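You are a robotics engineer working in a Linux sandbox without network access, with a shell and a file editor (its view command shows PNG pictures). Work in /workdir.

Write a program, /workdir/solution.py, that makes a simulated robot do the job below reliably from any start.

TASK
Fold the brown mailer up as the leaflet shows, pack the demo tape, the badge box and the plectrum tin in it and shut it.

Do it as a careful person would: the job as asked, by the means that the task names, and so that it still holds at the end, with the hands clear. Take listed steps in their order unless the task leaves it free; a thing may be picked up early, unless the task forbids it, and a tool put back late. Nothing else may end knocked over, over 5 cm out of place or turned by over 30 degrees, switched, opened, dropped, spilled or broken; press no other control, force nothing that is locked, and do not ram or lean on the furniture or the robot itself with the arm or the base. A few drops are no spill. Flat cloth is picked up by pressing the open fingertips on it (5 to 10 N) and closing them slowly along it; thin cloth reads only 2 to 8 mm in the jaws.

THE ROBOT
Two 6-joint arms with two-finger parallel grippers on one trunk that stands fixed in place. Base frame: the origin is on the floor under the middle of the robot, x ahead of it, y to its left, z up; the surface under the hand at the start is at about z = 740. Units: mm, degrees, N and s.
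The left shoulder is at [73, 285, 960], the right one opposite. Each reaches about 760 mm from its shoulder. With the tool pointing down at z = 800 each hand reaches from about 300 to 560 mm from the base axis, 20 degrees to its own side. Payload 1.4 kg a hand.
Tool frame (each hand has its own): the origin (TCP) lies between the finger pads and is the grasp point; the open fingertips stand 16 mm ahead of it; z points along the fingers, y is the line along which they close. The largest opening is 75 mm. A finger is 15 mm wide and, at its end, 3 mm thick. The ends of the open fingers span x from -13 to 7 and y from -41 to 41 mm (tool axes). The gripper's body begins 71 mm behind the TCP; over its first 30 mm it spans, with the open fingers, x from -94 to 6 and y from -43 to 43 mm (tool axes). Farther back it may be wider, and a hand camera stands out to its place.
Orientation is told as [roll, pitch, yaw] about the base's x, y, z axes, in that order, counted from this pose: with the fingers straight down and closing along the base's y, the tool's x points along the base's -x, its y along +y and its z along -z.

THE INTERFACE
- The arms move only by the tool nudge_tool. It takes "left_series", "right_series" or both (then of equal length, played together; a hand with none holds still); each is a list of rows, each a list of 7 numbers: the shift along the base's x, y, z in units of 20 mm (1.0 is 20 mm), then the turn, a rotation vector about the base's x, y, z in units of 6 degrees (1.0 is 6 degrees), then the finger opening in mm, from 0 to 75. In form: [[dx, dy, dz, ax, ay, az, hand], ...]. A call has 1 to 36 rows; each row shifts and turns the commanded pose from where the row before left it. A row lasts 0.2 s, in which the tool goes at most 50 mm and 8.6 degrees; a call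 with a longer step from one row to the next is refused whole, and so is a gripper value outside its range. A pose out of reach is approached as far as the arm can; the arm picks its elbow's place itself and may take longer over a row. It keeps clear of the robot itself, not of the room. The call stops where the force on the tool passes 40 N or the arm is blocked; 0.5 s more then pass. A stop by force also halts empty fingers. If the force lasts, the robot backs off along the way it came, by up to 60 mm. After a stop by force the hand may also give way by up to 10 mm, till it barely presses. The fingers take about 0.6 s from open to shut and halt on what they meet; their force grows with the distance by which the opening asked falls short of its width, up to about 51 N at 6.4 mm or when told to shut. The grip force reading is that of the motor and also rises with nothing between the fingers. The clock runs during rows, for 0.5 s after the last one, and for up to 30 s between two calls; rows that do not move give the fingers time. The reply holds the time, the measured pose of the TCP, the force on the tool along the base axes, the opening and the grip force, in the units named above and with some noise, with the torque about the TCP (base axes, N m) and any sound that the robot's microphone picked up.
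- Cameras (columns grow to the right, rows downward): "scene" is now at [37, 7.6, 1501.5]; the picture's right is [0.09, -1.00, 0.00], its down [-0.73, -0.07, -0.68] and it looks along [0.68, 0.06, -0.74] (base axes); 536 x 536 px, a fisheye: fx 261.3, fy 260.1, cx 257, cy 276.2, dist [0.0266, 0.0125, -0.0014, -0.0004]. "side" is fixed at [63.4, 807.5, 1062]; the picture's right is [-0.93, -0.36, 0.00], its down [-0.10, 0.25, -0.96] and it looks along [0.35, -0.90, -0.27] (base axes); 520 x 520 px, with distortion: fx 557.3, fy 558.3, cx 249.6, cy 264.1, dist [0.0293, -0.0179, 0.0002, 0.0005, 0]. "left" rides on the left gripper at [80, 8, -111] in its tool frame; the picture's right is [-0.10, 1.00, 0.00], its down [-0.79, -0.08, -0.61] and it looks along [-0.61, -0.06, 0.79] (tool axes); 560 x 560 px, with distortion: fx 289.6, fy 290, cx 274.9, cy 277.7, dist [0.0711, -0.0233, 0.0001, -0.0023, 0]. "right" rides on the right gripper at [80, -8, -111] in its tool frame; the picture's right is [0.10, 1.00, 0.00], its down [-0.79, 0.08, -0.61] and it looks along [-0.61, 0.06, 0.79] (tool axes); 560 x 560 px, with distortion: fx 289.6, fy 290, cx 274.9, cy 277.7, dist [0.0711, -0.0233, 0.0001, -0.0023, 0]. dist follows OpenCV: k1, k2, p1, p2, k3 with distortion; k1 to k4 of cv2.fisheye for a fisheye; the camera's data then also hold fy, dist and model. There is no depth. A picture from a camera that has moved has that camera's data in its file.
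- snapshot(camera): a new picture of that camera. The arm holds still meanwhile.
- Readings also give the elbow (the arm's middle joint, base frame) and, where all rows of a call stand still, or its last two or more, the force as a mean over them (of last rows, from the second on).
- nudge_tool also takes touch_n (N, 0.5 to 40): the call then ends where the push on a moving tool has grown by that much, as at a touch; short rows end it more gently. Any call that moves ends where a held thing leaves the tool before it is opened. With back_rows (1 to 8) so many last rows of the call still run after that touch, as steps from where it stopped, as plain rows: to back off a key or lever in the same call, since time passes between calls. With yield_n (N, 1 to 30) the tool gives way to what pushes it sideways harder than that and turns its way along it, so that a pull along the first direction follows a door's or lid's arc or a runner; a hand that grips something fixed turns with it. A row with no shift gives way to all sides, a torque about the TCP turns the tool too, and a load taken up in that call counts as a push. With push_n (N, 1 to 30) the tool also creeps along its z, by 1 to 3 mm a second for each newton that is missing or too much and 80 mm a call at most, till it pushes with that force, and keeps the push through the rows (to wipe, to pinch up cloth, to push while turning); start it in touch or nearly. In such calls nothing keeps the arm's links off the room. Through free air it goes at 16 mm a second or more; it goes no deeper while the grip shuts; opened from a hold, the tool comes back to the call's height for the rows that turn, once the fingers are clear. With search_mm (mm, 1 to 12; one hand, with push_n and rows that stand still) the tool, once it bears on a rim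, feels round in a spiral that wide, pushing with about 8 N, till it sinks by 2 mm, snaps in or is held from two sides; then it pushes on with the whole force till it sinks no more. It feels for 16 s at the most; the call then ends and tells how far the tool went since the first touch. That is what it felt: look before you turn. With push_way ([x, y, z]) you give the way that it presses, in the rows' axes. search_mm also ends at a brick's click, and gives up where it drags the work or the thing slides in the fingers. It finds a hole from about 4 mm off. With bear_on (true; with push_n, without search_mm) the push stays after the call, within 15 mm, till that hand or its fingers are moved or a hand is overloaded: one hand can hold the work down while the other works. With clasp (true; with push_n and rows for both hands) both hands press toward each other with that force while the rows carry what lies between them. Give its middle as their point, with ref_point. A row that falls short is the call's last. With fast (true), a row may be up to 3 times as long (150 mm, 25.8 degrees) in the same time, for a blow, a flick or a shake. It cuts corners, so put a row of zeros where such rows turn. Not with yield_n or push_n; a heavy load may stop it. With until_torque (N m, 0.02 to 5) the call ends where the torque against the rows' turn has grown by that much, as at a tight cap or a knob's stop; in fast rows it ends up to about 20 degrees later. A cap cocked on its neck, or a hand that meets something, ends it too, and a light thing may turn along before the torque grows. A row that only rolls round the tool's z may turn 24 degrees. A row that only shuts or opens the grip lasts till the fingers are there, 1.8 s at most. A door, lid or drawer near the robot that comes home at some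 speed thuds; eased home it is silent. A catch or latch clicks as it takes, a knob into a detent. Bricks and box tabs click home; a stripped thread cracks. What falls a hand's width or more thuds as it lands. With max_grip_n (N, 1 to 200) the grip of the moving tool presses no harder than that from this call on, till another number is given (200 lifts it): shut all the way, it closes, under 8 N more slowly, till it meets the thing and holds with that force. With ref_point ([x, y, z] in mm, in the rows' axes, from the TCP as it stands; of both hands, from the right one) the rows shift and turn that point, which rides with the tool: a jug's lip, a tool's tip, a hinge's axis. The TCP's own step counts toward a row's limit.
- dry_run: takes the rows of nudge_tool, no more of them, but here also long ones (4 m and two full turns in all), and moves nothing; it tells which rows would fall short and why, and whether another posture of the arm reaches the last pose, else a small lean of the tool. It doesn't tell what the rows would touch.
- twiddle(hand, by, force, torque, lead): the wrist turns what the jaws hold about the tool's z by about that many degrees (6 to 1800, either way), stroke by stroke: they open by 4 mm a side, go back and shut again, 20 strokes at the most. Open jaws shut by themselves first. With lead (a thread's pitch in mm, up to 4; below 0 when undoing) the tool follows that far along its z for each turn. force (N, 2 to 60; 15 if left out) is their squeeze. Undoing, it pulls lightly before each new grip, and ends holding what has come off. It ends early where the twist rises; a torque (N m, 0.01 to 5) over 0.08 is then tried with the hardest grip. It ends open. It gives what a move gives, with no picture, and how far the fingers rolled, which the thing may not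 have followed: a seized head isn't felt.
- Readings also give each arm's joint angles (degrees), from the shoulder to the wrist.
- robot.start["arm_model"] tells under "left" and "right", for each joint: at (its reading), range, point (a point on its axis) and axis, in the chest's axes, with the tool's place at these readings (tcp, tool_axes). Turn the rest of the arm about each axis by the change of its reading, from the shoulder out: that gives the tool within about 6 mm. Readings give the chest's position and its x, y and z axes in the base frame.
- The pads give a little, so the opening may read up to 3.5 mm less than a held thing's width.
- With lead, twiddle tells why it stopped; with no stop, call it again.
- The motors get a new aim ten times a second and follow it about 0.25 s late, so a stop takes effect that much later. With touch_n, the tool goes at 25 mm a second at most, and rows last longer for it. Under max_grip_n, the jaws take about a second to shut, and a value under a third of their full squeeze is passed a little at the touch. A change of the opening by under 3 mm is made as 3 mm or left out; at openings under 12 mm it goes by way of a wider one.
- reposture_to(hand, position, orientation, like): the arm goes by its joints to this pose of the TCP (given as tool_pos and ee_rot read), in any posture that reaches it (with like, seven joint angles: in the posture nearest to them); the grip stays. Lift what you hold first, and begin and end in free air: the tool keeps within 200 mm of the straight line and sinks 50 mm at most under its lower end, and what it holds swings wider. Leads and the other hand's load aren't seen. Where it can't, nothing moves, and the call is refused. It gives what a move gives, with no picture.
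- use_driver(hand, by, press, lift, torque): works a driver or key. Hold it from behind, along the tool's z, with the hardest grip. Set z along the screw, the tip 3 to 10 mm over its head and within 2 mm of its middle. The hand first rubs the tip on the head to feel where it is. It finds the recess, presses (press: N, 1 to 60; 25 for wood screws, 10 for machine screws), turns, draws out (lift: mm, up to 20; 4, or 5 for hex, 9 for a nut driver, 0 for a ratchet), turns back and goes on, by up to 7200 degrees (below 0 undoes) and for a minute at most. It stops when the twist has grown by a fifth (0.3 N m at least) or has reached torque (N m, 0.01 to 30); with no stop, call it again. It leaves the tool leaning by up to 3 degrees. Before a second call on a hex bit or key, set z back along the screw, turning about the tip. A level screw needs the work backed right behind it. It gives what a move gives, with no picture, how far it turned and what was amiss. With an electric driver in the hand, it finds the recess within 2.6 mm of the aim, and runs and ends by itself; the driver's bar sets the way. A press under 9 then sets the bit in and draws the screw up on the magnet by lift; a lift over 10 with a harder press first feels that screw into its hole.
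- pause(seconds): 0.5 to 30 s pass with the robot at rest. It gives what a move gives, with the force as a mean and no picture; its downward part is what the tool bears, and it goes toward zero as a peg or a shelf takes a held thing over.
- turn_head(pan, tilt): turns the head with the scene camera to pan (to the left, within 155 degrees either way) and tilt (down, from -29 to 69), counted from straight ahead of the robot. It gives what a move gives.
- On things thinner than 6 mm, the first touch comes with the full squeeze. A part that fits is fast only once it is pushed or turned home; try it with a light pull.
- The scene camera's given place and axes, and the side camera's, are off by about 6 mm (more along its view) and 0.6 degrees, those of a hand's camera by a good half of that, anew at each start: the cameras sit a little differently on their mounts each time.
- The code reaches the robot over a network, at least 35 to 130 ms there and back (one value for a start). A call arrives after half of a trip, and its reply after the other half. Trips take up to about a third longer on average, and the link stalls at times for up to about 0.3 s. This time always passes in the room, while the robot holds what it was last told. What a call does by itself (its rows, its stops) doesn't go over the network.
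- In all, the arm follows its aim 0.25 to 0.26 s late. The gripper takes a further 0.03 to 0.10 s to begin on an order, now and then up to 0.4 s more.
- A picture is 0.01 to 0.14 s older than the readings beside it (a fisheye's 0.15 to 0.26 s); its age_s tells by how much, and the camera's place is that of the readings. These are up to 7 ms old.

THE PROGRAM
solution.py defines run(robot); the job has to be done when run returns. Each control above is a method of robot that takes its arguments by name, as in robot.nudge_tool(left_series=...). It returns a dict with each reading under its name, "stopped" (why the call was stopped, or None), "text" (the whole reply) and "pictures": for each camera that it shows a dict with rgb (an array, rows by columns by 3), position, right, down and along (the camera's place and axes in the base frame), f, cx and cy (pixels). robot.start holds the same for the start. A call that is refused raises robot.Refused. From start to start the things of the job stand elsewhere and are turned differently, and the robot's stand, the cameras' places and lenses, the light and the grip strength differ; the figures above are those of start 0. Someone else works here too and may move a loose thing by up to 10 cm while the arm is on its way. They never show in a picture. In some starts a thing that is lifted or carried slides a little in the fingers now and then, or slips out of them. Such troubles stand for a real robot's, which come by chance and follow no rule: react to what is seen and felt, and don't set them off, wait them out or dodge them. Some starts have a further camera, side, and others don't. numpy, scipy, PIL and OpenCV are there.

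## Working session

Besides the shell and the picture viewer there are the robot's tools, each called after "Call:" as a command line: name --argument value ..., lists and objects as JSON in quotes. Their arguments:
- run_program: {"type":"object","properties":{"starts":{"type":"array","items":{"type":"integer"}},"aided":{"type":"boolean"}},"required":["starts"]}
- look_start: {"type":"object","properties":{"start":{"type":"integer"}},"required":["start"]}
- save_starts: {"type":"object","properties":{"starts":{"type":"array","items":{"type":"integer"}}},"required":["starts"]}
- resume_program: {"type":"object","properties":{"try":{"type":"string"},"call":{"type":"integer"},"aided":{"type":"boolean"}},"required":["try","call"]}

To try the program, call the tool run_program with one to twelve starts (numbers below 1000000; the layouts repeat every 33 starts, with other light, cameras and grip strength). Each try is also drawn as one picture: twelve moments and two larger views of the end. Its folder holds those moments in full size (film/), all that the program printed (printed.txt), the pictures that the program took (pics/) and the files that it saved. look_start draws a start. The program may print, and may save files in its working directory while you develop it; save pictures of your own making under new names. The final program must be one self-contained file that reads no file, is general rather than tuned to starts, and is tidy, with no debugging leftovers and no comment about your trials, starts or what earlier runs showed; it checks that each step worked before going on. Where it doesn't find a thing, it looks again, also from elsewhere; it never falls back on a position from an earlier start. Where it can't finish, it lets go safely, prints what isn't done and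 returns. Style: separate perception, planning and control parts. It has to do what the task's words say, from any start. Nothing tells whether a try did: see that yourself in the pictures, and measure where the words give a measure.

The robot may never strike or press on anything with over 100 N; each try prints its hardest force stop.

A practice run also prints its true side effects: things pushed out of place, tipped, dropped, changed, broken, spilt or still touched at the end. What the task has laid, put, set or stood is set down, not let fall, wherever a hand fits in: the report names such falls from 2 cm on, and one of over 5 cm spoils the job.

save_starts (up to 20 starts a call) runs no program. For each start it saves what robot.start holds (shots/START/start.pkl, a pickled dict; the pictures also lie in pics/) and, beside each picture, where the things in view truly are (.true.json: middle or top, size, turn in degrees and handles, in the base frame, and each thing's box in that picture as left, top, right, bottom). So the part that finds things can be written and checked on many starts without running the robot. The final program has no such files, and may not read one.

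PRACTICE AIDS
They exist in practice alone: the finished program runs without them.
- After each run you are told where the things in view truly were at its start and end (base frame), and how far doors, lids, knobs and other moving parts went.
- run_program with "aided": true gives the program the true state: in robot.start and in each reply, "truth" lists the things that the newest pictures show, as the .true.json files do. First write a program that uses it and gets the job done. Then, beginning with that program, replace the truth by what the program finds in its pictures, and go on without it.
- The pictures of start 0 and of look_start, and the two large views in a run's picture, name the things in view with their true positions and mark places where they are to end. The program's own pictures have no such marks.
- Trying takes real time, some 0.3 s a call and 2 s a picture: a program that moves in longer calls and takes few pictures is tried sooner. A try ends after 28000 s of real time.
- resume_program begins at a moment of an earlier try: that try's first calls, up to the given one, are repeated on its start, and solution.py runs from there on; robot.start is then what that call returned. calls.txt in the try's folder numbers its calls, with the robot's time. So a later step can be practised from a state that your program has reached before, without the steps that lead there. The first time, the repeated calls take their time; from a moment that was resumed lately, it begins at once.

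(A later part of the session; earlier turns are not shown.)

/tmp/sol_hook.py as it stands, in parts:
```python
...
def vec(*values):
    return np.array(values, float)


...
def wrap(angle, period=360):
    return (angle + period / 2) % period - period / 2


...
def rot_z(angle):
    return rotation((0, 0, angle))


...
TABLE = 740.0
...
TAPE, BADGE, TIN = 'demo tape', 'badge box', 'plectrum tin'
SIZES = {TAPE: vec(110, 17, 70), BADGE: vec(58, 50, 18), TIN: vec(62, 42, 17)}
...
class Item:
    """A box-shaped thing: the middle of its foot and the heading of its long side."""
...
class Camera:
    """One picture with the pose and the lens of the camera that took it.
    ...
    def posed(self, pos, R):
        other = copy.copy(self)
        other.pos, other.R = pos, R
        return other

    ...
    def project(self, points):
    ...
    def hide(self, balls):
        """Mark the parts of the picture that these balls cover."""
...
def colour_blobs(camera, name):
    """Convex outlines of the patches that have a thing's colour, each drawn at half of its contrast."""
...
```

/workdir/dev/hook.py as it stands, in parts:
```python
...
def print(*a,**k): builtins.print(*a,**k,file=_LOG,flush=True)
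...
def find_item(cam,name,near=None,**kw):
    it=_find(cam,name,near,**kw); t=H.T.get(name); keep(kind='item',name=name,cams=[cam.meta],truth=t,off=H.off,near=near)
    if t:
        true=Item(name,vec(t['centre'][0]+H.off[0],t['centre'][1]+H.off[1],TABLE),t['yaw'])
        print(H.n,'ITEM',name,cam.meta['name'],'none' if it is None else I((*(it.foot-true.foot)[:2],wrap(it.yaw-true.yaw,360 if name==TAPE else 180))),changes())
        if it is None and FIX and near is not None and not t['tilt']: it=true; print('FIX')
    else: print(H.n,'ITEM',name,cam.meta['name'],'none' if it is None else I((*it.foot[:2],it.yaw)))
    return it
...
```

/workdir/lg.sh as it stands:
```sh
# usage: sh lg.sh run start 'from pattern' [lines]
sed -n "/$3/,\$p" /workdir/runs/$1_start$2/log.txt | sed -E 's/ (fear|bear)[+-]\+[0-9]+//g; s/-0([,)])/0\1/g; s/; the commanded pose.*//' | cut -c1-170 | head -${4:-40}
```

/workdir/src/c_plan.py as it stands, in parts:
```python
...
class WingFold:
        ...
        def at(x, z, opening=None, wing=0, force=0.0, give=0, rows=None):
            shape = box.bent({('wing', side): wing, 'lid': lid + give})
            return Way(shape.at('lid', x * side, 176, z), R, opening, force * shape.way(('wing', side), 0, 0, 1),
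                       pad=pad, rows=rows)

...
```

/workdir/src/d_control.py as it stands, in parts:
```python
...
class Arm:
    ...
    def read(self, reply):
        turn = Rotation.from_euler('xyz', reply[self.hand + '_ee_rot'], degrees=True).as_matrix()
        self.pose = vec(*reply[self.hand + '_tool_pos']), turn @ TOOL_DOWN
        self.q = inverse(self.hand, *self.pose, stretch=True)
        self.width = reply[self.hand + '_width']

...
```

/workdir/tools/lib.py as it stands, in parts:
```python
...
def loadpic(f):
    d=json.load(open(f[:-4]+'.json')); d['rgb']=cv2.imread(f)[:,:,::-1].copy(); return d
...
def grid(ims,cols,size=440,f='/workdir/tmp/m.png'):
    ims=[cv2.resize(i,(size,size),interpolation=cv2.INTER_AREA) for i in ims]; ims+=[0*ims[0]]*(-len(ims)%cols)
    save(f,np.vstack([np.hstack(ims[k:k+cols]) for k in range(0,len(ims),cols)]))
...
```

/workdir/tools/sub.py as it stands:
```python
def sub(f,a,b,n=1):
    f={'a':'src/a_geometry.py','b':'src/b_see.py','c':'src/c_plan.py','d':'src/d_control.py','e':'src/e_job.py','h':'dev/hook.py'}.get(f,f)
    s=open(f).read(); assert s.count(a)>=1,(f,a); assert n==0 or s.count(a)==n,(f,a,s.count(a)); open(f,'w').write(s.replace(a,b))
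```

```bash
cd /workdir; sh lg.sh 077 2 '== .* pack the badge' 130
```

```text
== 314 pack the badge box sim 601 real 1100
315 drag r(399,-56,356) F(0,1,1) e(-1,-2,-3) r(0,0,0) w29.7  
316 pinch l(-4,-59,47) F(1,1,0) e(-1,-2,-1) r(1,1,0) w49.7  
317 pinch l(-5,-57,46) F(0,0,0) e(-2,-2,-2) r(0,1,0) w2.4 @=384,0,-90 
318 track l(-4,-59,47) F(-1,-1,0) e(0,-1,-1) r(0,0,0) w2.4 @=427,-3,-90 T2 
319 let_go l(-6,-63,103) F(0,1,-1) e(-1,-1,-4) r(0,0,0) w50.0 @=427,-4,-90 
323 SURVEY 775/811=0.96 0.2s d (0,1,0) fear+-7  
324 look r(514,-121,77) F(0,0,0) e(0,-1,-4) r(0,0,0) w74.9 lid=-46 
325 ITEM badge box right (4,0,1) 
326 take r(524,-138,16) F(-1,0,14) e(2,-2,11) r(0,0,0) w74.9 bad=242,-488,749,38 
327 grip r(521,-140,16) F(0,0,11) e(-2,-4,12) r(-1,1,1) w64.0 bad=243,-489,749,38 
328 grip r(525,-134,7) F(0,0,1) e(2,2,3) r(1,0,1) w0.0 bad=249,-503,749,43 
Starting over: the right hand has no hold of the badge box.
329 back_out r(513,-122,60) F(0,0,-1) e(-1,1,-2) r(0,0,0) w0.0  
333 SURVEY 773/831=0.93 0.2s d (0,1,0) fear+-7  
334 look r(39,-33,188) F(2,-2,-2) e(-1,-3,-2) r(0,0,0) w0.0  
335 INBOX badge box False (499,-178,8) -47 0 
336 look r(237,-42,237) F(0,2,0) e(2,2,-2) r(0,0,0) w0.0  
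337 pose_both l(-404,-96,364) F(0,0,1) e(1,-2,5) r(1,1,0) w50.0 r(398,-96,358) F(0,0,2) e(2,-2,-1) r(0,0,0) w0.0  
338 ITEM badge box scene (3,-4,2) 
339 look r(487,-163,77) F(1,0,0) e(-1,-3,-5) r(0,0,0) w74.9  
340 ITEM badge box right (3,-2,0) 
341 take r(500,-177,2) F(0,0,1) e(-1,-2,-3) r(0,0,0) w74.9  
342 grip r(500,-176,2) F(0,0,1) e(0,-1,-3) r(0,0,0) w64.0  
343 grip r(499,-176,1) F(-1,-1,0) e(-1,-1,-3) r(0,0,0) w48.6 bad=246,-501,749,43 
344 carry r(500,-176,34) F(0,0,-1) e(-1,-2,-3) r(0,0,0) w48.6 bad=247,-502,782,43,T1 
346 carry r(33,-20,91) F(0,0,0) e(5,-3,-8) r(-1,-1,0) w48.6 bad=407,-38,837,-180,T1 
347 carry r(29,-18,6) F(0,0,4) e(1,-1,-1) r(0,0,0) w48.6 bad=409,-35,752,-180 
348 leave r(27,-17,116) F(1,0,0) e(1,-1,-2) r(0,0,0) w58.8 @=426,-6,-89 bad=409,-37,752,-179 
349 exit r(222,-22,146) F(0,2,0) e(1,1,-2) r(0,0,0) w58.8  
350 pose_both l(-245,-43,234) F(1,-1,0) e(2,-4,-4) r(-1,0,0) w50.0 r(232,-47,238) F(0,-1,0) e(0,1,0) r(1,0,0) w58.8  
353 SURVEY 781/814=0.96 0.1s d (0,1,0) fear+-7  
354 look r(36,-33,186) F(1,-2,-1) e(-3,-3,-4) r(0,0,0) w58.8  
355 INBOX badge box True (31,-18,11) -90 0 
356 look r(233,-47,237) F(0,-1,0) e(1,1,-2) r(0,0,0) w58.8  
== 356 pack the plectrum tin sim 692 real 1210
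357 look r(546,31,79) F(-2,-2,1) e(1,-1,-2) r(0,0,0) w74.5  
358 ITEM plectrum tin right (4,1,0) 
359 take r(530,47,3) F(0,0,1) e(1,-1,-1) r(0,0,0) w74.5  
360 grip r(530,47,2) F(0,0,0) e(1,-1,-1) r(0,0,0) w55.6  
361 grip r(531,47,2) F(0,-1,0) e(1,-1,-1) r(0,0,0) w41.6 ple=479,-536,749,40 
362 carry r(529,44,31) F(0,1,-1) e(-1,-3,-5) r(-1,0,0) w41.6 ple=476,-534,777,40 
363 carry r(-31,-17,94) F(1,-1,0) e(1,-3,-5) r(0,0,0) w41.6 ple=409,24,838,1 
364 carry r(-32,-17,7) F(0,0,5) e(-1,-2,0) r(0,0,0) w41.6 ple=410,25,751,1 
365 leave r(-33,-17,111) F(-1,1,-1) e(-2,-2,-5) r(0,0,0) w50.4  
366 exit r(224,-22,143) F(-1,1,0) e(1,-1,-4) r(0,0,0) w50.4  
370 SURVEY 778/808=0.96 0.1s d (0,2,0) fear+-7  
371 look r(40,-33,188) F(2,-3,-1) e(2,-3,-2) r(0,0,0) w50.4  
372 INBOX plectrum tin True (-31,-15,10) -90 0 
373 look r(235,-50,235) F(1,1,0) e(2,-2,-3) r(0,0,0) w50.4  
== 373 pack the demo tape sim 729 real 1260
374 look l(-471,-129,112) F(0,2,0) e(0,1,0) r(1,0,0) w74.9  
375 ITEM demo tape left none 
FIX
376 take l(-474,-85,43) F(0,0,1) e(1,-3,-4) r(0,0,0) w74.9  
377 grip l(-474,-86,43) F(0,0,0) e(1,-3,-4) r(0,0,0) w31.1  
378 grip l(-474,-85,43) F(1,-1,0) e(0,-3,-3) r(0,0,0) w16.8 dem=332,464,775,-45 
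379 carry l(-474,-84,76) F(1,0,-1) e(0,-2,-3) r(0,0,0) w16.8 dem=333,465,808,-45 
380 carry l(-4,29,137) F(-2,-2,-1) e(-2,-3,-5) r(0,0,0) w16.8 dem=455,-2,871,-89,T1 
381 carry l(-3,28,43) F(1,1,3) e(-1,-4,-6) r(0,1,0) w16.8 dem=454,-2,778,-89 
382 leave l(-2,31,162) F(0,-2,0) e(0,0,3) r(1,0,0) w26.6 dem=455,-2,778,-89 
383 exit l(-229,-18,186) F(1,2,1) e(-2,1,-3) r(0,0,0) w26.6  
384 pose_both l(-246,-42,235) F(1,0,0) e(2,-3,-4) r(-1,1,0) w26.6 r(234,-50,236) F(-1,0,-1) e(1,-3,-3) r(0,0,0) w50.4  
387 SURVEY 777/800=0.97 0.2s d (0,2,0) fear+-7  
388 look r(39,-32,187) F(2,-1,-1) e(1,-2,-3) r(0,0,0) w50.4  
389 INBOX demo tape True (-3,29,37) 0 0 
390 look r(233,-47,237) F(1,2,1) e(1,0,-2) r(0,0,0) w50.4  
== 390 fold the left wing sim 770 real 1302
391 approach r(87,-15,53) F(-1,-1,0) e(2,-2,-3) r(0,-1,0) w45.5  
392 take r(86,-14,54) F(0,0,-1) e(1,-1,-2) r(0,0,0) w8.8 top+=91 inner+=90 dem=455,-1,778,-89 bad=409,-36,752,-179 ple=410,26,752,1 
393 hold r(87,-16,50) F(3,-2,17) e(6,-5,-6) r(-1,-1,0) w8.8 inner+=89 @=427,-5,-90 dem=456,-1,778,-90 bad=410,-35,752,180 ple=412,27,751,0 
395 GLANCE 426/444=0.96 0.1s d (1,1,0) fear+-7  
396 approach l(-99,140,95) F(0,2,0) e(-1,-1,-5) r(0,1,1) w0.0 back=90 @=427,-4,-90 
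397 push l(-99,57,130) F(-1,3,0) e(-1,-9,-5) r(-2,0,1) w0.0 lid=2 wing-=11 
399 leave l(-178,91,120) F(0,-2,0) e(1,-2,-4) r(0,0,1) w0.0 back=91 lid=-15 wing-=2 
400 leave r(83,-57,100) F(-1,2,-1) e(1,0,-1) r(0,0,0) w44.8 top+=90 
404 SURVEY 790/859=0.92 0.2s d (1,2,0) lid-1 fear+-7  
405 approach r(86,-14,53) F(0,-2,1) e(0,-3,-3) r(-1,0,0) w44.8  
406 take r(86,-14,55) F(0,1,0) e(-1,-2,-1) r(0,0,0) w8.8 inner+=90 @=428,-2,-90 dem=456,1,778,-90 bad=410,-32,752,180 ple=412,29,752,0 
407 hold r(88,-15,51) F(1,-3,20) e(3,-4,-5) r(-1,-1,0) w8.8 @=428,-2,-91 bad=410,-32,752,179 ple=412,29,751,0 
409 GLANCE 441/477=0.92 0.1s d (1,1,1) fear+-7  
410 approach l(-133,78,110) F(-3,2,0) e(-5,0,-5) r(0,1,1) w61.9 wing-=3 dem=457,0,778,-90 bad=410,-33,752,179 ple=412,29,752,0 
411 fold l(-128,39,114) F(-2,2,-1) e(-4,3,-7) r(1,1,1) w61.9 wing-=18 ple=412,29,751,0 
412 fold l(-114,14,114) F(-1,3,0) e(0,-1,-6) r(0,1,1) w61.9 wing-=54 
413 fold l(-80,17,127) F(-1,-2,1) e(2,-2,0) r(0,0,0) w61.9 wing-=96 
414 fold l(-68,41,122) F(-5,1,1) e(-10,10,-5) r(1,1,2) w42.3 lid=-22 wing-=114 @=429,-3,-91 dem=458,-1,779,-91 bad=411,-33,752,178 ple=414,28,752,-1 
415 fold l(-67,62,122) F(-7,0,2) e(-20,17,-1) r(2,2,4) w20.3 top+=91 wing-=141 @=432,-5,-93 T1 dem=461,-5,779,-93,T1 bad=413,-35,753,177,T1 ple=418,26,753,-3,T1 
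417 leave l(-178,8,129) F(1,-2,0) e(-1,-3,-1) r(0,1,0) w62.6 lid=-13 wing-=80 @=432,-5,-93 dem=461,-5,778,-93 bad=413,-35,752,177 ple=419,26,751,-3 
418 leave r(83,-57,101) F(0,1,0) e(-1,0,0) r(0,0,0) w44.8 top+=90 dem=461,-4,778,-92 ple=418,26,751,-2 
422 SURVEY 783/848=0.92 0.2s d (1,1,1) lid-1 fear+-7 wing-+2  
== 422 fold the right wing sim 838 real 1411
423 approach l(-89,-15,55) F(-1,-1,0) e(-1,-2,-1) r(-1,1,0) w45.5  
424 take l(-90,-13,55) F(1,0,0) e(0,-2,-1) r(-1,1,0) w8.8 lid=-14 inner-=92 @=432,-6,-92 dem=461,-5,778,-92 bad=414,-36,752,177 ple=418,24,752,-2 
425 hold l(-88,-22,45) F(3,3,9) e(2,-9,-11) r(-3,0,-1) w8.8 front=90 @=429,-2,-90 dem=457,0,778,-90 bad=411,-32,752,180 ple=413,28,751,0 
427 GLANCE 413/466=0.89 0.1s d (0,3,0) fear+-7  
428 approach r(128,79,111) F(2,2,0) e(4,1,-4) r(0,0,0) w61.9 wing+=1 top-=89 @=428,-1,-90 dem=457,2,778,-90 bad=411,-32,753,180 ple=413,29,752,0 
429 fold r(124,41,114) F(0,2,-1) e(4,1,-6) r(1,-1,0) w61.6 wing+=17 @=427,0,-91 dem=456,2,778,-90 bad=409,-31,752,179 ple=412,30,752,-1 
430 fold r(113,19,115) F(1,4,0) e(2,1,-4) r(1,-1,0) w61.6 wing+=47 dem=455,2,778,-90 
431 fold r(76,18,127) F(2,0,0) e(-2,-4,0) r(0,0,0) w61.9 lid=-13 wing+=98 @=426,0,-91 bad=409,-30,752,179 ple=411,30,752,-1 
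432 fold r(67,37,125) F(4,-1,2) e(9,7,-1) r(1,-1,-1) w42.0 lid=-18 wing+=112 @=429,3,-89 T1 dem=458,6,779,-88,T1 bad=413,-28,753,-179,T1 ple=413,32,752,1,T1 
433 fold r(68,58,122) F(6,-3,2) e(17,14,0) r(2,-2,-3) w20.6 lid=-19 wing+=136 inner-=91 @=431,9,-87 dem=460,13,778,-86 bad=415,-22,752,-177 ple=414,38,752,3 
435 leave r(182,7,126) F(-1,-2,0) e(0,-3,-2) r(0,0,0) w61.9 back=90 lid=-12 wing+=77 @=431,10,-87 dem=460,14,778,-86 ple=414,39,751,3 
436 leave l(-79,-53,100) F(1,2,0) e(2,3,-1) r(0,0,0) w44.8 top-=88 inner-=92 
440 SURVEY 790/848=0.93 0.2s d (0,1,0) lid-1 fear+-7 wing++2  
441 approach l(-89,-13,53) F(-1,-2,1) e(-1,-1,-3) r(-1,1,0) w44.8  
442 take l(-90,-12,55) F(0,0,1) e(0,0,-1) r(0,1,0) w8.8 inner-=93 @=431,8,-87 dem=460,13,778,-86 bad=416,-23,752,-177 ple=414,38,751,3 
443 hold l(-86,-18,47) F(0,-1,14) e(-3,-7,-9) r(-2,1,1) w8.8 inner-=92 @=429,5,-88 dem=458,9,778,-88 bad=413,-25,752,-179 ple=413,35,751,1 
445 GLANCE 418/467=0.90 0.1s d (1,3,0) fear+-7  
446 approach r(125,73,112) F(1,2,0) e(1,-3,-4) r(0,0,0) w61.9  
447 fold r(118,27,116) F(1,2,-1) e(0,-9,-4) r(-2,0,0) w61.9 @=429,5,-89 
448 fold r(105,6,115) F(1,2,-1) e(-4,-9,-3) r(-2,0,0) w61.9  
449 fold r(79,7,123) F(3,-1,0) e(2,-9,-2) r(-3,0,-1) w61.9 wing+=80 @=429,5,-88 ple=413,36,751,1 
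450 fold r(74,9,122) F(7,-3,2) e(14,-11,-4) r(-2,-1,-2) w59.5 wing+=83 @=435,12,-85 dem=464,17,778,-85 bad=420,-20,752,-176 ple=418,41,751,4 
451 fold r(71,10,122) F(6,-5,3) e(16,-21,0) r(-3,-2,-3) w59.5 wing+=86 top-=89 inner-=91 @=441,20,-83 dem=470,26,778,-83 bad=427,-12,752,-173 ple=422,48,751,7 
453 leave r(184,-3,127) F(0,-2,0) e(3,-4,-1) r(0,0,0) w61.6 lid=-13 wing+=77 @=438,17,-85 dem=467,23,778,-85 bad=423,-14,752,-176 ple=420,47,751,5 
454 leave l(-78,-59,99) F(1,1,-1) e(0,2,-2) r(0,0,0) w44.8 top-=87 inner-=92 @=437,14,-86 dem=466,19,778,-85 bad=422,-18,752,-176 ple=420,43,751,4 
458 SURVEY 790/846=0.93 0.2s d (0,2,0) lid-2 fear+-7 wing++2  
459 approach l(-91,-14,56) F(0,-1,0) e(-2,-2,0) r(-1,1,0) w44.8  
460 take l(-90,-14,57) F(1,0,1) e(-1,-1,1) r(0,0,0) w8.8 inner-=93 @=437,13,-86 ple=420,43,752,4 
461 hold l(-85,-21,47) F(1,2,14) e(-3,-7,-9) r(-2,1,0) w8.8 @=431,6,-89 dem=460,10,778,-88 bad=414,-25,752,-179 ple=416,36,751,1 
463 GLANCE 414/463=0.89 0.1s d (0,2,0) fear+-7  
464 approach r(124,75,114) F(1,4,0) e(0,-4,-2) r(0,0,0) w61.6  
465 fold r(118,30,118) F(0,2,-1) e(-1,-7,-3) r(-2,0,0) w61.6  
466 fold r(106,7,118) F(0,3,0) e(-4,-9,-1) r(-2,0,1) w61.6  
467 fold r(79,10,125) F(3,-2,0) e(2,-9,-1) r(-3,0,-1) w61.9 wing+=80 dem=461,10,778,-88 bad=415,-24,752,-179 
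468 fold r(73,9,125) F(7,-2,3) e(12,-12,-2) r(-3,-1,-2) w60.9 wing+=86 top-=88 @=438,13,-85 dem=467,18,778,-85 bad=423,-19,752,-175 ple=420,42,751,5 
469 fold r(70,10,124) F(6,-5,2) e(12,-20,2) r(-2,-1,-3) w60.5 lid=-14 wing+=89 top-=89 inner-=92 @=444,22,-82 dem=473,29,778,-82 bad=431,-10,752,-173 ple=425,50,751,8 
471 leave r(182,-1,128) F(-1,-2,0) e(-2,-2,-1) r(0,0,0) w61.6 back=89 lid=-11 wing+=77 @=440,20,-85 dem=470,25,778,-84 bad=426,-12,752,-175 ple=423,49,751,5 
472 leave l(-82,-62,100) F(1,1,0) e(-3,0,-1) r(0,1,0) w45.1 top-=87 inner-=93 @=438,13,-86 dem=468,18,778,-85 bad=423,-18,752,-176 ple=421,43,751,4 
476 SURVEY 788/843=0.93 0.2s d (0,2,0) lid-2 fear+-7 wing++2  
```

```bash
cd /workdir; sed -i 's/| cut -c1-170/| sed -E "s\/ (dem|bad|ple)=[-0-9,T]+\/${5:+\&}\/g" | cut -c1-170/' lg.sh; cat lg.sh; sh lg.sh 077 3 '== .* pack the badge' 48 1| grep -v -E 'pose_both|SURVEY'; echo; grep -B8 -A3 'Starting over' runs/077_start4/log.txt | cut -c1-200;  echo; grep -B8 -A3 'held thing left the tool' runs/077_start2/log.txt | cut -c1-200
```

```text
# usage: sh lg.sh run start 'from pattern' [lines]
sed -n "/$3/,\$p" /workdir/runs/$1_start$2/log.txt | sed -E 's/ (fear|bear)[+-]\+[0-9]+//g; s/-0([,)])/0\1/g; s/; the commanded pose.*//' | sed -E "s/ (dem|bad|ple)=[-0-9,T]+/${5:+&}/g" | cut -c1-170 | head -${4:-40}
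== 301 pack the badge box sim 590 real 1151
302 drag r(403,-37,362) F(0,0,0) e(0,0,3) r(0,0,0) w29.4  
303 pinch l(-1,-57,48) F(-1,-2,0) e(-1,0,0) r(0,1,0) w49.6  
304 pinch l(-2,-57,48) F(-2,-2,0) e(-2,0,0) r(0,1,0) w2.6 front=90 
305 track l(0,-59,47) F(-1,-1,0) e(-2,0,-1) r(-1,1,0) w2.6 @=427,-3,-91 T2 
306 let_go l(-1,-60,107) F(0,-1,-1) e(-2,1,-1) r(-1,0,0) w50.2 @=426,-3,-91 
311 look r(448,-52,80) F(0,0,0) e(-1,-1,-2) r(0,0,0) w74.9 lid=-46 
312 ITEM badge box right (3,0,1) 
313 take r(455,-36,3) F(-1,1,1) e(1,-2,-2) r(-1,0,0) w74.9  
314 grip r(456,-35,3) F(0,1,1) e(1,-1,-2) r(0,0,0) w64.0  
315 grip r(456,-35,3) F(0,-1,0) e(1,-1,-2) r(0,0,0) w48.6 bad=379,-459,749,146 
316 carry r(455,-35,34) F(-2,0,-2) e(1,0,-2) r(0,0,0) w48.6 bad=379,-459,781,146 
317 carry r(34,-19,94) F(0,-1,0) e(5,-3,-5) r(-1,-1,0) w48.6 bad=407,-37,842,179 
318 carry r(32,-18,4) F(0,0,2) e(3,-2,-3) r(0,0,0) w48.6 bad=408,-36,752,179 
319 leave r(27,-14,116) F(-1,0,-1) e(2,0,-1) r(0,0,0) w57.6 @=424,-6,-90 bad=407,-39,752,-180 
320 exit r(222,-19,147) F(0,1,0) e(1,-1,0) r(0,0,0) w57.6  
325 look r(42,-31,188) F(1,-2,0) e(1,-2,-2) r(0,0,0) w57.6  
326 INBOX badge box True (33,-17,11) -90 0 
327 look r(240,-41,238) F(2,2,0) e(3,1,-1) r(0,0,0) w57.6  
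== 327 pack the plectrum tin sim 646 real 1224
328 look r(469,55,79) F(-1,0,1) e(-1,-2,-1) r(0,0,0) w74.6  
329 ITEM plectrum tin right (4,1,1) 
330 take r(467,72,2) F(1,0,1) e(1,-2,-2) r(0,0,0) w74.6  
331 grip r(467,71,3) F(0,-1,0) e(1,-3,-1) r(0,0,0) w55.7  
332 grip r(467,71,3) F(0,0,0) e(1,-3,-1) r(0,0,0) w41.3 ple=494,-474,749,179 
333 carry r(467,72,32) F(0,1,0) e(1,-1,-3) r(-1,0,0) w41.3 ple=495,-474,778,179 
334 carry r(-26,-18,94) F(1,0,0) e(4,-3,-4) r(-1,0,0) w41.3 ple=409,19,841,-179,T1 
335 carry r(-28,-19,4) F(0,0,4) e(2,-3,-2) r(-1,0,0) w41.3 ple=410,20,752,-180,T1 
336 leave r(-28,-16,114) F(0,0,-1) e(3,-1,-2) r(0,0,0) w50.2 ple=410,20,751,-180 
337 exit r(224,-16,146) F(-1,0,-1) e(-1,-1,0) r(0,0,0) w50.2  
342 look r(40,-30,189) F(1,-2,0) e(0,0,-1) r(0,0,0) w50.2  
343 INBOX plectrum tin True (-26,-14,10) -90 0 
344 look r(238,-43,237) F(0,2,0) e(1,-1,-2) r(0,0,0) w50.2  
== 344 pack the demo tape sim 682 real 1271
345 look l(-481,-16,111) F(0,0,0) e(0,0,-2) r(-1,0,0) w74.9  
346 ITEM demo tape left (-5,3,0) 
347 take l(-474,29,46) F(0,0,0) e(-1,-1,-1) r(-1,1,0) w74.9  
348 grip l(-474,29,46) F(0,0,0) e(-1,-1,-1) r(-1,1,0) w30.7  
349 grip l(-474,29,46) F(0,-1,0) e(-1,-1,-1) r(-1,1,0) w16.6 dem=459,464,775,-66,T1 
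350 carry l(-473,28,75) F(0,0,-1) e(0,-3,-4) r(-1,0,0) w16.6 dem=458,463,804,-66 
351 carry l(-3,30,138) F(-1,-2,-3) e(-2,0,-3) r(-1,1,0) w16.6 dem=455,-6,869,-89,T1 
352 carry l(-2,31,47) F(0,1,3) e(-1,0,-2) r(-1,1,0) w16.6 dem=456,-7,778,-89 
353 leave l(-3,31,162) F(-1,-2,0) e(-2,1,3) r(0,0,0) w26.6  
354 exit l(-225,-24,190) F(1,2,0) e(0,0,0) r(0,1,0) w26.6  

184 lift_off l(-200,-24,109) F(-0,-1,-1) e(-1,0,0) r(-0,0,-0) w0.0 inner-=0 
185 pose_both l(-241,6,239) F(2,-2,-1) e(-1,-1,-0) r(-0,0,-0) w0.0 r(242,10,235) F(0,1,1) e(3,4,-4) r(1,-0,-0) w30.0  
188 SURVEY 570/895=0.64 0.2s d (-2,0,1) fear+-2 bear+-0  
== 188 turn the left ears in sim 354 real 673
189 attempt r(200,-20,0) F(2,-1,21) e(1,-1,-1) r(-0,-1,-0) w0.0  
191 GLANCE 313/557=0.56 0.2s d (-1,-1,1)  
192 approach l(-113,-81,49) F(-1,0,2) e(0,-1,-2) r(-0,0,0) w40.0  
193 take l(-120,-48,50) F(1,2,1) e(3,-20,1) r(1,1,1) w1.9 front=87 bear+=86 fear-=18 @=355,-4,-85  <stopped in row 2 (right hand): the force on the tool passed its limit at 40 N (the readings are from
Starting over: stopped in row 2 (right hand): the force on the tool passed its limit at 40 N (the readings are from after the stop); the commanded pose is now the measured one.
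194 back_out l(-132,-58,106) F(1,1,-0) e(-3,-11,-3) r(-1,1,-0) w27.0 fear-=4 
195 back_out r(205,-30,61) F(-0,-1,-0) e(-1,-0,-1) r(0,-0,-0) w0.0  
196 pose_both l(-244,32,233) F(0,-2,-1) e(-4,-9,-6) r(0,1,0) w27.0 r(241,3,236) F(-2,-1,-1) e(3,3,-3) r(1,-1,0) w0.0  

121 ITEM plectrum tin scene (4,-1,1) 
123 ITEM demo tape scene (-1,3,1) 
124 look l(-306,-224,115) F(-1,-1,0) e(2,-2,-1) r(-0,0,0) w74.9  
125 ITEM demo tape left (2,1,-2) 
126 take l(-342,-206,46) F(-0,1,-0) e(2,-3,-1) r(-1,-0,-0) w74.9  
127 grip l(-343,-206,46) F(0,-0,0) e(2,-3,-1) r(-1,-0,-0) w31.1  
128 grip l(-344,-206,46) F(-0,-0,-0) e(1,-3,-0) r(-1,0,0) w16.8 dem=292,230,775,-53 
129 carry l(-345,-204,78) F(-0,0,-2) e(-0,-1,-1) r(-0,0,0) w16.8 dem=295,230,807,-53,T1 
130 carry l(-534,-270,77) F(1,-1,-1) e(41,11,-1) r(-1,-0,-2) w0.0 dem=321,368,775,-48  <stopped in row 10 (left hand): the held thing left the tool; the commanded pose is now the measured one>
Starting over: stopped in row 10 (left hand): the held thing left the tool; the commanded pose is now the measured one.
132 ITEM demo tape scene (-3,6,2) 
133 look l(-441,-265,114) F(-0,0,1) e(1,-1,-2) r(-0,1,0) w74.9  
134 ITEM demo tape left (0,4,-1) 
```

```bash
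cd /workdir; cat tools/lib.py; sed -n '/^# Perception/,$p' src/b_see.py | grep -n '^def \|^class ' ; sed -n '/^def colour_mask\|^def item_mask\|^COLOURS\|^def tape_mask/,/^class ArmErrors/p' src/b_see.py | head -150
```

```text
import glob,pickle,json,time,sys
for f_ in sorted(glob.glob('/workdir/src/[a-e]_*.py')): exec(compile(open(f_).read(),f_,'exec'))
np.set_printoptions(precision=2,suppress=True,linewidth=200)
def loadpic(f):
    d=json.load(open(f[:-4]+'.json')); d['rgb']=cv2.imread(f)[:,:,::-1].copy(); return d
def save(f,im): cv2.imwrite(f,np.ascontiguousarray(np.clip(im,0,255).astype(np.uint8)[:,:,::-1]))
def overlay(cam,m,S=1,label=''):
    im=cv2.resize(np.clip(cam.rgb*(200/np.percentile(cam.bright,95)),0,255).astype(np.uint8),None,fx=S,fy=S); o,l,w=RIM.outline(m,cam)
    if len(o):
        px=cam.project(RIM.carried(m,o,l)); f,g=card_edges(cam,px,w,3); g&=abs(((f-px)*w).sum(1))<1.2
        for p,k in zip(px,g): cv2.circle(im,tuple(np.int32((p+.5)*S)),1,(0,255,0) if k else (255,0,255),-1)
    cv2.putText(im,str(label),(4,16),0,.55,(255,255,0),1); return im
def grid(ims,cols,size=440,f='/workdir/tmp/m.png'):
    ims=[cv2.resize(i,(size,size),interpolation=cv2.INTER_AREA) for i in ims]; ims+=[0*ims[0]]*(-len(ims)%cols)
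    save(f,np.vstack([np.hstack(ims[k:k+cols]) for k in range(0,len(ims),cols)]))
def pose_of(r,h): return vec(*r[h+'_tool_pos']), Rotation.from_euler('xyz',r[h+'_ee_rot'],degrees=True).as_matrix()@TOOL_DOWN
5:class Camera:
96:def least_squares(residuals, start, spread, scale, rounds=3):
108:class Rim:
172:def strongest_step(steps, pixels, ways, offsets):
181:def card_edges(camera, pixels, ways, reach):
194:class Fit:
207:def fit_outline(mailer, cameras, camera_spreads, place_spread=(0, 0), angle_spreads=None, reaches=(16, 9, 5, 3, 2)):
243:def find_mailer(camera, mailer, turns, within):
268:def locate_camera(camera, blank):
276:class Silhouettes:
309:def read_mailer(guesses, cameras, ranges, slack=(12, 4)):
336:def coloured_part(name, pixel):
349:def colour_blobs(camera, name):
367:def find_item(camera, name, near=None, floor=TABLE):
398:def seen_in_box(camera, name, box):
409:class ArmErrors:
451:class Shot:
461:def calibrate(blank, shots):
```

```bash
cd /workdir; sed -n '1,100p;330,412p' src/b_see.py; ls runs/077_start2/pics | head -5;  ls runs/077_start2/pics | grep 375
```

```text
# ======================================================================================
# Perception: cameras, the mailer's outline, the things to pack, the arms' errors
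# ======================================================================================


class Camera:
    """One picture with the pose and the lens of the camera that took it.

    Colours are told as warmth (blue to brown) and greenness (red to green), both counted from the tint of the
    pale table. Where the tint isn't given, the picture's own pale parts tell it.
    """

    def __init__(self, picture, tint=None):
        self.pos = vec(*picture['position'])
        u, _, v = np.linalg.svd(np.column_stack([picture['right'], picture['down'], picture['along']]))
        self.R = u @ v
        self.focal = vec(picture['f'], picture.get('fy', picture['f']))
        self.centre = vec(picture['cx'], picture['cy'])
        self.lens = np.r_[picture.get('dist', ()), np.zeros(5)][:5]
        self.fisheye = picture.get('model') == 'fisheye'
        self.rgb = cv2.GaussianBlur(np.asarray(picture['rgb'], np.float32), (0, 0), 0.7)
        self.size = vec(*self.rgb.shape[1::-1])
        red, green, blue = cv2.split(self.rgb + 8)
        self.bright = self.rgb.mean(2)
        self.lit = self.bright > 0.45 * np.percentile(self.bright, 80)
        warmth = (red - blue) / (red + blue)
        greenness = 0.42 * warmth + (green - red) / (green + red)
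        if tint is None:
            tint = np.percentile(warmth[self.lit], 20), np.median(greenness[self.lit])
        self.tint, self.warmth, self.greenness = tint, warmth - float(tint[0]), greenness - float(tint[1])
        self.clear = np.ones_like(self.bright)

    def posed(self, pos, R):
        other = copy.copy(self)
        other.pos, other.R = pos, R
        return other

    def nudged(self, change):
        """The camera shifted by change[:3] and turned by change[3:]."""
        return self.posed(self.pos + change[:3], rotation(change[3:]) @ self.R)

    def project(self, points):
        x, y, z = np.moveaxis((points - self.pos) @ self.R, -1, 0)
        k = self.lens
        if self.fisheye:
            r = np.hypot(x, y) + 1e-9
            t = np.arctan2(r, z)
            scale = t * np.polyval([k[3], k[2], k[1], k[0], 1], t * t) / r
            u, v = x * scale, y * scale
        else:
            depth = np.maximum(z, np.hypot(x, y) / 1.55 + 1e-9)
            x, y = x / depth, y / depth
            r2 = x * x + y * y
            scale = 1 + r2 * (k[0] + r2 * (k[1] + r2 * k[4]))
            u = x * scale + 2 * k[2] * x * y + k[3] * (r2 + 2 * x * x)
            v = y * scale + 2 * k[3] * x * y + k[2] * (r2 + 2 * y * y)
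        return np.stack([u, v], -1) * self.focal + self.centre

    def shows(self, pixels, border=2):
        return ((pixels > border) & (pixels < self.size - 1 - border)).all(-1)

    def ray(self, pixel):
        """Line of sight through a pixel, found by refining the lens-free guess."""
        slope = (pixel - self.centre) / self.focal
        for _ in range(12):
            slope = slope + (pixel - self.project(self.pos + self.R @ (*slope, 1))) / self.focal
        return self.R @ (*slope, 1)

    def on_level(self, pixel, height):
        ray = self.ray(pixel)
        return self.pos + ray * (height - self.pos[2]) / ray[2]

    def hide(self, balls):
        """Mark the parts of the picture that these balls cover."""
        for *centre, radius in balls:
            sight = centre - self.pos
            distance = np.linalg.norm(sight)
            if distance > radius + 25 and sight @ self.R[:, 2] > 0.55 * distance:
                side = unit(np.cross(sight, (0.3, 0.5, 0.8)))
                angles = np.linspace(0, 2 * np.pi, 12)
                ring = np.outer(np.cos(angles), side) + np.outer(np.sin(angles), np.cross(side, sight / distance))
                cv2.fillConvexPoly(self.clear, self.project(centre + 1.15 * radius * ring).astype(np.int32), 0)

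    @staticmethod
    def read(image, pixels):
        pixels = np.asarray(pixels, np.float32)
        return cv2.remap(image, pixels[..., 0], pixels[..., 1], cv2.INTER_LINEAR)

    def card_evidence(self):
        """Per pixel: 1 where it has the colour of card, -1 where it is pale, 0 where it is dark or gaudy."""
        evidence = np.clip((self.warmth - 0.1) / 0.04, -1, 1)
        evidence[(evidence < 0) & ~self.lit] = 0
        evidence[(abs(self.greenness) > 0.06) | (self.warmth < -0.15)] = 0
        return evidence * self.clear


def least_squares(residuals, start, spread, scale, rounds=3):
    """Robust Gauss-Newton fit, drawn to zero with the given spread. Returns the fit and its information."""
    for guess in guesses:
        fits.append(refined(guess))
        if fits[-1].share < GOOD_FIT:
            fits.append(refined(find_mailer(cameras[0], guess, range(-28, 29, 4), 140)[0]))
        if fits[-1].share >= GOOD_FIT:
            break
    return max(fits, key=lambda fit: silhouettes.score(fit.mailer))


def coloured_part(name, pixel):
    """Corners, as shares of a thing's size, of the part of it that its colour gives away.

    The corners are blunted as pixels of that many mm blur them.
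    """
    low, high, blunt = {TAPE: ((-0.455, -0.38, 0.07), (0.125, -0.38, 0.97), 2.6 * pixel * vec(1, 0, 1)),
                        BADGE: ((-0.49, -0.49, 0.1), (0.49, 0.49, 0.97), 0.8 * pixel * vec(1, 1, 0)),
                        TIN: ((-0.49, -0.49, 0.15), (0.49, 0.49, 0.92), (4 + 0.5 * pixel) * vec(1, 1, 0))}[name]
    signs = np.array([(x, y, z) for x in (1, -1) for y in (1, -1) for z in (1, -1)])
    corners = np.where(signs > 0, high, low)
    return np.vstack([corners - signs * cut for cut in np.diag(blunt / SIZES[name]) if cut.any()])


def colour_blobs(camera, name):
    """Convex outlines of the patches that have a thing's colour, each drawn at half of its contrast."""
    strength = {BADGE: camera.warmth / -0.16, TIN: camera.greenness / -0.07,
                TAPE: cv2.GaussianBlur(camera.greenness, (0, 0), 0.9) / 0.028}[name] * (camera.bright > 12)
    mask = cv2.morphologyEx((strength > 1).astype(np.uint8), cv2.MORPH_OPEN, np.ones((3, 3), np.uint8))
    count, labels, boxes, _ = cv2.connectedComponentsWithStats(cv2.dilate(mask, np.ones((5, 5), np.uint8)))
    for index in range(1, count):
        left, top, width, height, area = boxes[index]
        if area > 90:
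            window = np.s_[top:top + height, left:left + width]
            patch = strength[window] * (labels[window] == index)
            fine = cv2.resize(patch.astype(np.float32), None, fx=3, fy=3, interpolation=cv2.INTER_LINEAR)
            inside = (fine > np.median(patch[patch > 1]) / 2).astype(np.uint8)
            points = cv2.findNonZero(cv2.morphologyEx(inside, cv2.MORPH_OPEN, np.ones((7, 7), np.uint8)))
            if points is not None:
                yield (cv2.convexHull(points)[:, 0] - 1) / 3 + (left, top)


def find_item(camera, name, near=None, floor=TABLE):
    """A thing as it stands in a picture, or None. With near, only within 150 mm of that place."""
    angles = np.linspace(0, 2 * np.pi, 36, endpoint=False)
    ways = np.array([np.cos(angles), np.sin(angles)])
    best, least = None, 0.7
    for blob in colour_blobs(camera, name):
        middle = camera.on_level(blob.mean(0), floor + SIZES[name][2] / 2)
        ahead = (middle - camera.pos) @ camera.R[:, 2] > 0
        if not (ahead and camera.shows(blob).all() and 100 < middle[0] < 760 and abs(middle[1]) < 680):
            continue
        if near is not None and np.linalg.norm((middle - near)[:2]) > 150:
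            continue
        extent = (blob @ ways).max(0)
        scale = np.linalg.norm(middle - camera.pos) / camera.focal[0]
        part = coloured_part(name, scale)
        for yaw in range(0, 360 if name == TAPE else 180, 30):
            def guess(x):
                return Item(name, vec(middle[0] + x[0], middle[1] + x[1], floor), yaw + x[2])

            def misfit(x):
                return ((camera.project(guess(x).at(part)) @ ways).max(0) - extent) * scale + x[3]

            x = np.zeros(4)
            for robustness in (8, 1.5):
                x, _ = least_squares(misfit, x, vec(60, 60, 40, 0.3), robustness)
            item, error = guess(x), (abs(misfit(x)).mean() + abs(x[3]) / 3) / (2 + scale)
            if error < least and (name != TAPE or (camera.pos - item.foot) @ rot_z(item.yaw)[:, 1] < 0):
                best, least = item, error
    return best


def seen_in_box(camera, name, box):
    """Whether a picture from above the box shows a good patch of a thing's colour inside it."""
    for blob in colour_blobs(camera, name):
        middle = camera.on_level(blob.mean(0), TABLE + 0.7 * SIZES[name][2])
        pixel = np.linalg.norm(middle - camera.pos) / camera.focal[0]
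        area = cv2.contourArea(blob.astype(np.float32)) * pixel ** 2
        if area > 250 and (abs(box.local(middle)[:2]) < (84, 60)).all():
            return True
    return False


class ArmErrors:
000_left.json
000_left.png
000_right.json
000_right.png
000_scene.json
375_right.json
375_right.png
```

```bash
cd /workdir; ls runs/077_start2/pics | tail -12 | tr '\n' ' '; cat > tools/items.py <<'E'
exec(open('/workdir/tools/lib.py').read())
def cam_of(run,meta,off=0):
    f=glob.glob(f"/workdir/runs/{run}/pics/{meta['n']+off:03d}_{meta['name']}.png")[0]
    c=Camera(loadpic(f),meta['tint']).posed(meta['pos'],meta['R']); c.hide(meta['balls']); return c
if __name__=='__main__':
    run=sys.argv[1]; ims=[]
    for L in pickle.load(open(f'/workdir/runs/{run}/looks.pkl','rb')):
        if L['kind']=='item' and L['cams'][0]['n'] in map(int,sys.argv[2:]):
            c=cam_of(run,L['cams'][0]); im=np.clip(c.rgb*(200/np.percentile(c.bright,95)),0,255).astype(np.uint8)
            for b in colour_blobs(c,L['name']): cv2.polylines(im,[np.int32(b)],True,(255,0,255),1)
            print(find_item(c,L['name'],L['near']),L['truth'] and L['truth']['centre']); ims.append(im)
    grid(ims,min(len(ims),3),500)
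E
python3 tools/items.py 077_start2 125 375
```

```text
499_scene.json 499_scene.png 500_right.json 500_right.png 511_scene.json 511_scene.png 512_left.json 512_left.png 513_right.json 513_right.png 515_scene.json 515_scene.png Traceback (most recent call last):
  File "/workdir/tools/items.py", line 9, in <module>
    c=cam_of(run,L['cams'][0]); im=np.clip(c.rgb*(200/np.percentile(c.bright,95)),0,255).astype(np.uint8)
  File "/workdir/tools/items.py", line 3, in cam_of
    f=glob.glob(f"/workdir/runs/{run}/pics/{meta['n']+off:03d}_{meta['name']}.png")[0]
      ~~~~~~~~~~~~~~~~~~~~~~~~~~~~~~~~~~~~~~~~~~~~~~~~~~~~~~~~~~~~~~~~~~~~~~~~~~~~~^^^
IndexError: list index out of range
```

```bash
cd /workdir; ls runs/077_start2/pics | grep png | tr '\n' ' ' | cut -c1-1500; echo; grep -E 'ITEM' runs/077_start2/log.txt | cut -c1-60 | tr '\n' ';'; sed -n '370,378p' runs/077_start2/calls.txt | cut -c1-100
```

```text
000_left.png 000_right.png 000_scene.png 000_side.png 004_scene.png 007_left.png 009_left.png 011_left.png 014_left.png 016_left.png 018_left.png 021_left.png 023_left.png 026_left.png 028_left.png 030_left.png 033_left.png 035_left.png 039_right.png 042_right.png 044_right.png 046_right.png 049_right.png 051_right.png 054_right.png 058_right.png 061_right.png 063_right.png 065_right.png 068_right.png 070_right.png 074_scene.png 077_left.png 079_left.png 081_left.png 083_left.png 086_left.png 088_left.png 090_left.png 093_left.png 095_left.png 097_left.png 099_left.png 102_left.png 104_left.png 108_right.png 110_right.png 113_right.png 115_right.png 117_right.png 119_right.png 122_right.png 126_right.png 128_right.png 130_right.png 132_right.png 135_right.png 137_right.png 141_scene.png 143_scene.png 145_scene.png 147_scene.png 149_left.png 157_scene.png 159_left.png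 169_scene.png 171_scene.png 172_left.png 173_right.png 180_scene.png 181_left.png 182_right.png 184_scene.png 185_right.png 186_left.png 204_scene.png 205_left.png 206_right.png 214_scene.png 215_left.png 232_scene.png 233_left.png 234_right.png 242_scene.png 243_left.png 244_right.png 251_scene.png 252_left.png 253_right.png 255_scene.png 256_right.png 272_scene.png 273_left.png 274_right.png 276_scene.png 277_left.png 293_scene.png 294_left.png 295_right.png 302_scene.png 303_left.png 304_right.png 310_scene.png 311_right.png 325_scene.png 326_left.png 327_right.png 333_scene.png 334_left.png 347_scene.png 348_

3 ITEM demo tape scene (2,4,0) ;3 ITEM badge box scene (2,-12,0) ;3 ITEM plectrum tin scene (6,-12,-1) ;60 ITEM demo tape scene (5,4,1) ;60 ITEM badge box scene (4,-11,1) ;60 ITEM plectrum tin scene (8,-12,-1) ;119 ITEM badge box scene (3,-3,1) ;121 ITEM plectrum tin scene (4,-1,1) ;123 ITEM demo tape scene (-1,3,1) ;125 ITEM demo tape left (2,1,-2) ;132 ITEM demo tape scene (-3,6,2) ;134 ITEM demo tape left (0,4,-1) ;143 ITEM demo tape scene (-3,6,1) ;325 ITEM badge box right (4,-0,1) ;338 ITEM badge box scene (3,-4,2) ;340 ITEM badge box right (3,-2,0) ;358 ITEM plectrum tin right (4,1,0) ;375 ITEM demo tape left none ;370 723.2 s snapshot
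371 726.2 s nudge_tool
372 726.4 s snapshot
373 729.0 s nudge_tool
374 733.5 s nudge_tool
375 733.6 s snapshot
376 736.7 s nudge_tool
377 737.9 s nudge_tool
378 741.5 s nudge_tool
```

```bash
cd /workdir; python3 - <<'E'
exec(open('tools/sub.py').read())
sub('tools/items.py',"""def cam_of(run,meta,off=0):
    f=glob.glob(f"/workdir/runs/{run}/pics/{meta['n']+off:03d}_{meta['name']}.png")[0]""","""def cam_of(run,meta):
    snaps=[int(l.split()[0]) for l in open(f'/workdir/runs/{run}/calls.txt') if 'snapshot' in l]
    fs=sorted((f for f in glob.glob(f'/workdir/runs/{run}/pics/*.png') if '/000_' not in f),key=lambda f:int(f.split('/')[-1].split('_')[0]))
    f=fs[::-1][snaps[::-1].index(meta['n'])]; assert meta['name'] in f""")
E
python3 tools/items.py 077_start2 125 375
```

```text
Item(name='demo tape', foot=array([291.62, 231.81, 740.  ]), yaw=np.float64(306.44290955741695)) [292.0, 231.0, 775.0]
None [335.0, 467.0, 775.0]
```

View /workdir/tmp/m.png

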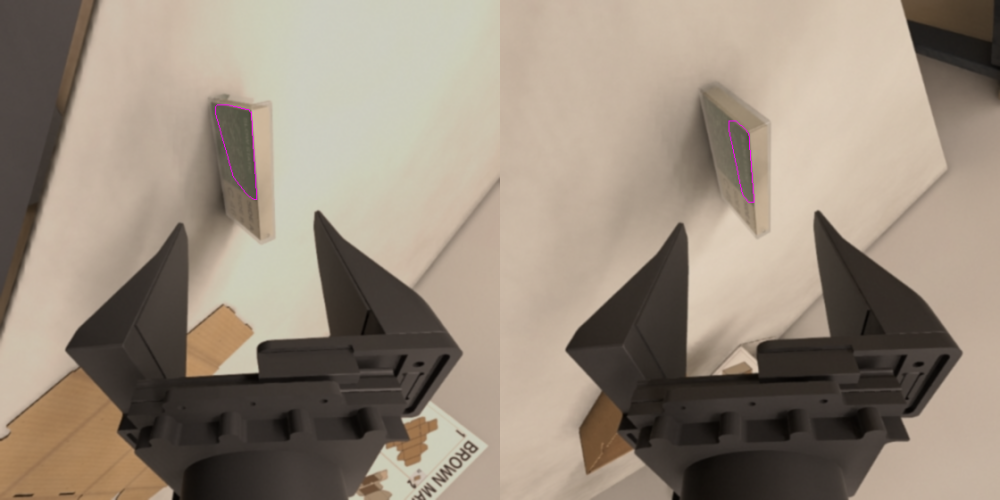

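```bash
cd /workdir; cat > tools/items2.py <<'E'
__name__='x'
exec(open('/workdir/tools/items.py').read())
import os
def all_looks(pat):
    for f in sorted(glob.glob(f'/workdir/runs/{pat}/looks.pkl')):
        run=f.split('/')[-2]
        if 'resumed' in open(f[:-9]+'log.txt').read(200): continue
        for L in pickle.load(open(f,'rb')):
            if L['kind']=='item' and L['truth'] and L['cams'][0]['n']>70: yield run,L
def evaluate(pat,names):
    res={}
    for run,L in all_looks(pat):
        if L['name'] not in names: continue
        c=cam_of(run,L['cams'][0]); it=find_item(c,L['name'],L['near']); t=L['truth']; key=(L['name'],L['cams'][0]['name']=='scene')
        if it is None: print('none',run,L['cams'][0]['n'],key,t['centre']); continue
        d=(it.foot-t['centre']-vec(*L['off'][:2],0))[:2]@rot_z(t['yaw'])[:2,:2]; e=np.r_[d,wrap(it.yaw-t['yaw'],180)]
        res.setdefault(key,[]).append(e)
    for k,v in res.items(): print(k,len(v),'mean',np.mean(v,0),'sd',np.std(v,0),'max',np.abs(v).max(0))
E
cat > tmp/t.py <<'E'
exec(open('/workdir/tools/items2.py').read())
for run,L in all_looks('07[037]*'):
    if L['name']==TAPE and L['cams'][0]['name']!='scene':
        c=cam_of(run,L['cams'][0]); t=L['truth']; it=Item(TAPE,vec(*t['centre'][:2],TABLE)+vec(*L['off'][:2],0),t['yaw'])
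        g=cv2.GaussianBlur(c.greenness,(0,0),.9); r=lambda *s: c.read(g,c.project(it.at(np.array([s])))[None])[0,0]*1000
        print(run,L['cams'][0]['n'],'label',*['%.0f'%r(-.17,-.38,z) for z in (.2,.5,.8)],'white','%.0f'%r(.32,-.38,.5),'top %.0f'%r(0,0,1),'table',*['%.0f'%r(*p) for p in ((0,-3,0),(0,6,0),(-.9,0,0))])
evaluate('07[037]*',SIZES)
E
python3 tmp/t.py
```

```text
070_start0 85 label 23 30 50 white 8 top 8 table 3 1 0
070_start0 93 label 20 34 46 white 8 top 8 table 2 2 0
070_start0 101 label 20 33 48 white 7 top 8 table 3 2 0
070_start0 109 label 21 33 46 white 9 top 8 table 1 1 -0
070_start31 77 label 43 47 72 white 8 top 6 table 9 1 5
070_start31 85 label 44 45 75 white 10 top 12 table 9 4 3
070_start31 93 label 43 42 78 white 12 top 9 table 3 2 2
070_start31 101 label 44 48 75 white 9 top 10 table 5 3 2
070_start4 75 label 54 71 63 white 7 top 7 table 4 2 3
070_start4 83 label 59 74 66 white 9 top 7 table 3 2 2
070_start4 91 label 57 72 70 white 10 top 5 table 4 1 2
073_start0 77 label 19 30 43 white 8 top 7 table 2 2 0
073_start1 94 label 35 47 56 white 10 top 13 table 8 5 4
073_start1 102 label 34 43 50 white 6 top 16 table 8 4 6
073_start2 125 label 28 23 44 white 4 top 4 table 0 18 11
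073_start2 133 label 21 22 36 white 2 top 5 table -2 22 3
073_start2 141 label 18 21 38 white 3 top 4 table -1 25 5
073_start2 149 label 23 21 38 white 2 top 5 table -1 6 1
073_start3 143 label 71 73 73 white 10 top 9 table 5 5 1
073_start3 151 label 69 74 71 white 7 top 9 table 5 5 3
073_start3 159 label 70 79 74 white 8 top 10 table 3 2 2
073_start3 167 label 62 70 70 white 9 top 13 table 3 10 0
073_start31 77 label 46 46 68 white 10 top 13 table 8 3 2
073_start31 85 label 41 41 75 white 9 top 14 table 7 4 2
073_start31 93 label 122 118 17 white 9 top 1 table 8 2 0
073_start31 97 label 126 116 16 white 0 top 3 table 7 2 0
077_start0 78 label 22 31 45 white 7 top 8 table 2 2 0
077_start1 89 label 34 43 51 white 9 top 11 table 8 5 4
077_start2 125 label 24 23 42 white 3 top 4 table 0 18 11
077_start2 134 label 17 23 43 white 6 top 5 table -1 13 8
077_start2 375 label 9 16 24 white 6 top 6 table 0 2 2
077_start3 95 label 72 82 76 white 7 top 11 table 7 2 2
077_start3 346 label 52 65 61 white 9 top 8 table 6 2 1
077_start31 78 label 46 45 75 white 9 top 9 table 7 2 2
077_start4 326 label 43 52 95 white 21 top 5 table 4 2 0
none 073_start31 93 ('demo tape', False) [551.0, 330.0, 748.0]
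none 073_start31 97 ('demo tape', False) [551.0, 330.0, 748.0]
none 077_start2 375 ('demo tape', False) [335.0, 467.0, 775.0]
('badge box', True) 20 mean [-0.46 -0.53  0.2 ] sd [2.93 4.66 1.35] max [6.18 7.84 3.8 ]
('badge box', False) 13 mean [-0.07 -0.59  0.25] sd [2.67 1.42 0.33] max [4.73 3.41 0.84]
('demo tape', False) 32 mean [-0.94 -0.09 -0.46] sd [1.4  2.16 0.79] max [4.46 3.77 1.56]
('demo tape', True) 38 mean [-3.27 -0.48  0.94] sd [1.54 5.23 2.14] max [ 7.21 18.    5.94]
('plectrum tin', False) 15 mean [-0.67 -0.46  0.23] sd [2.12 1.52 0.29] max [3.73 2.46 0.84]
('plectrum tin', True) 17 mean [-1.97  0.23  1.23] sd [4.32 4.75 0.94] max [7.2  7.22 2.75]
```

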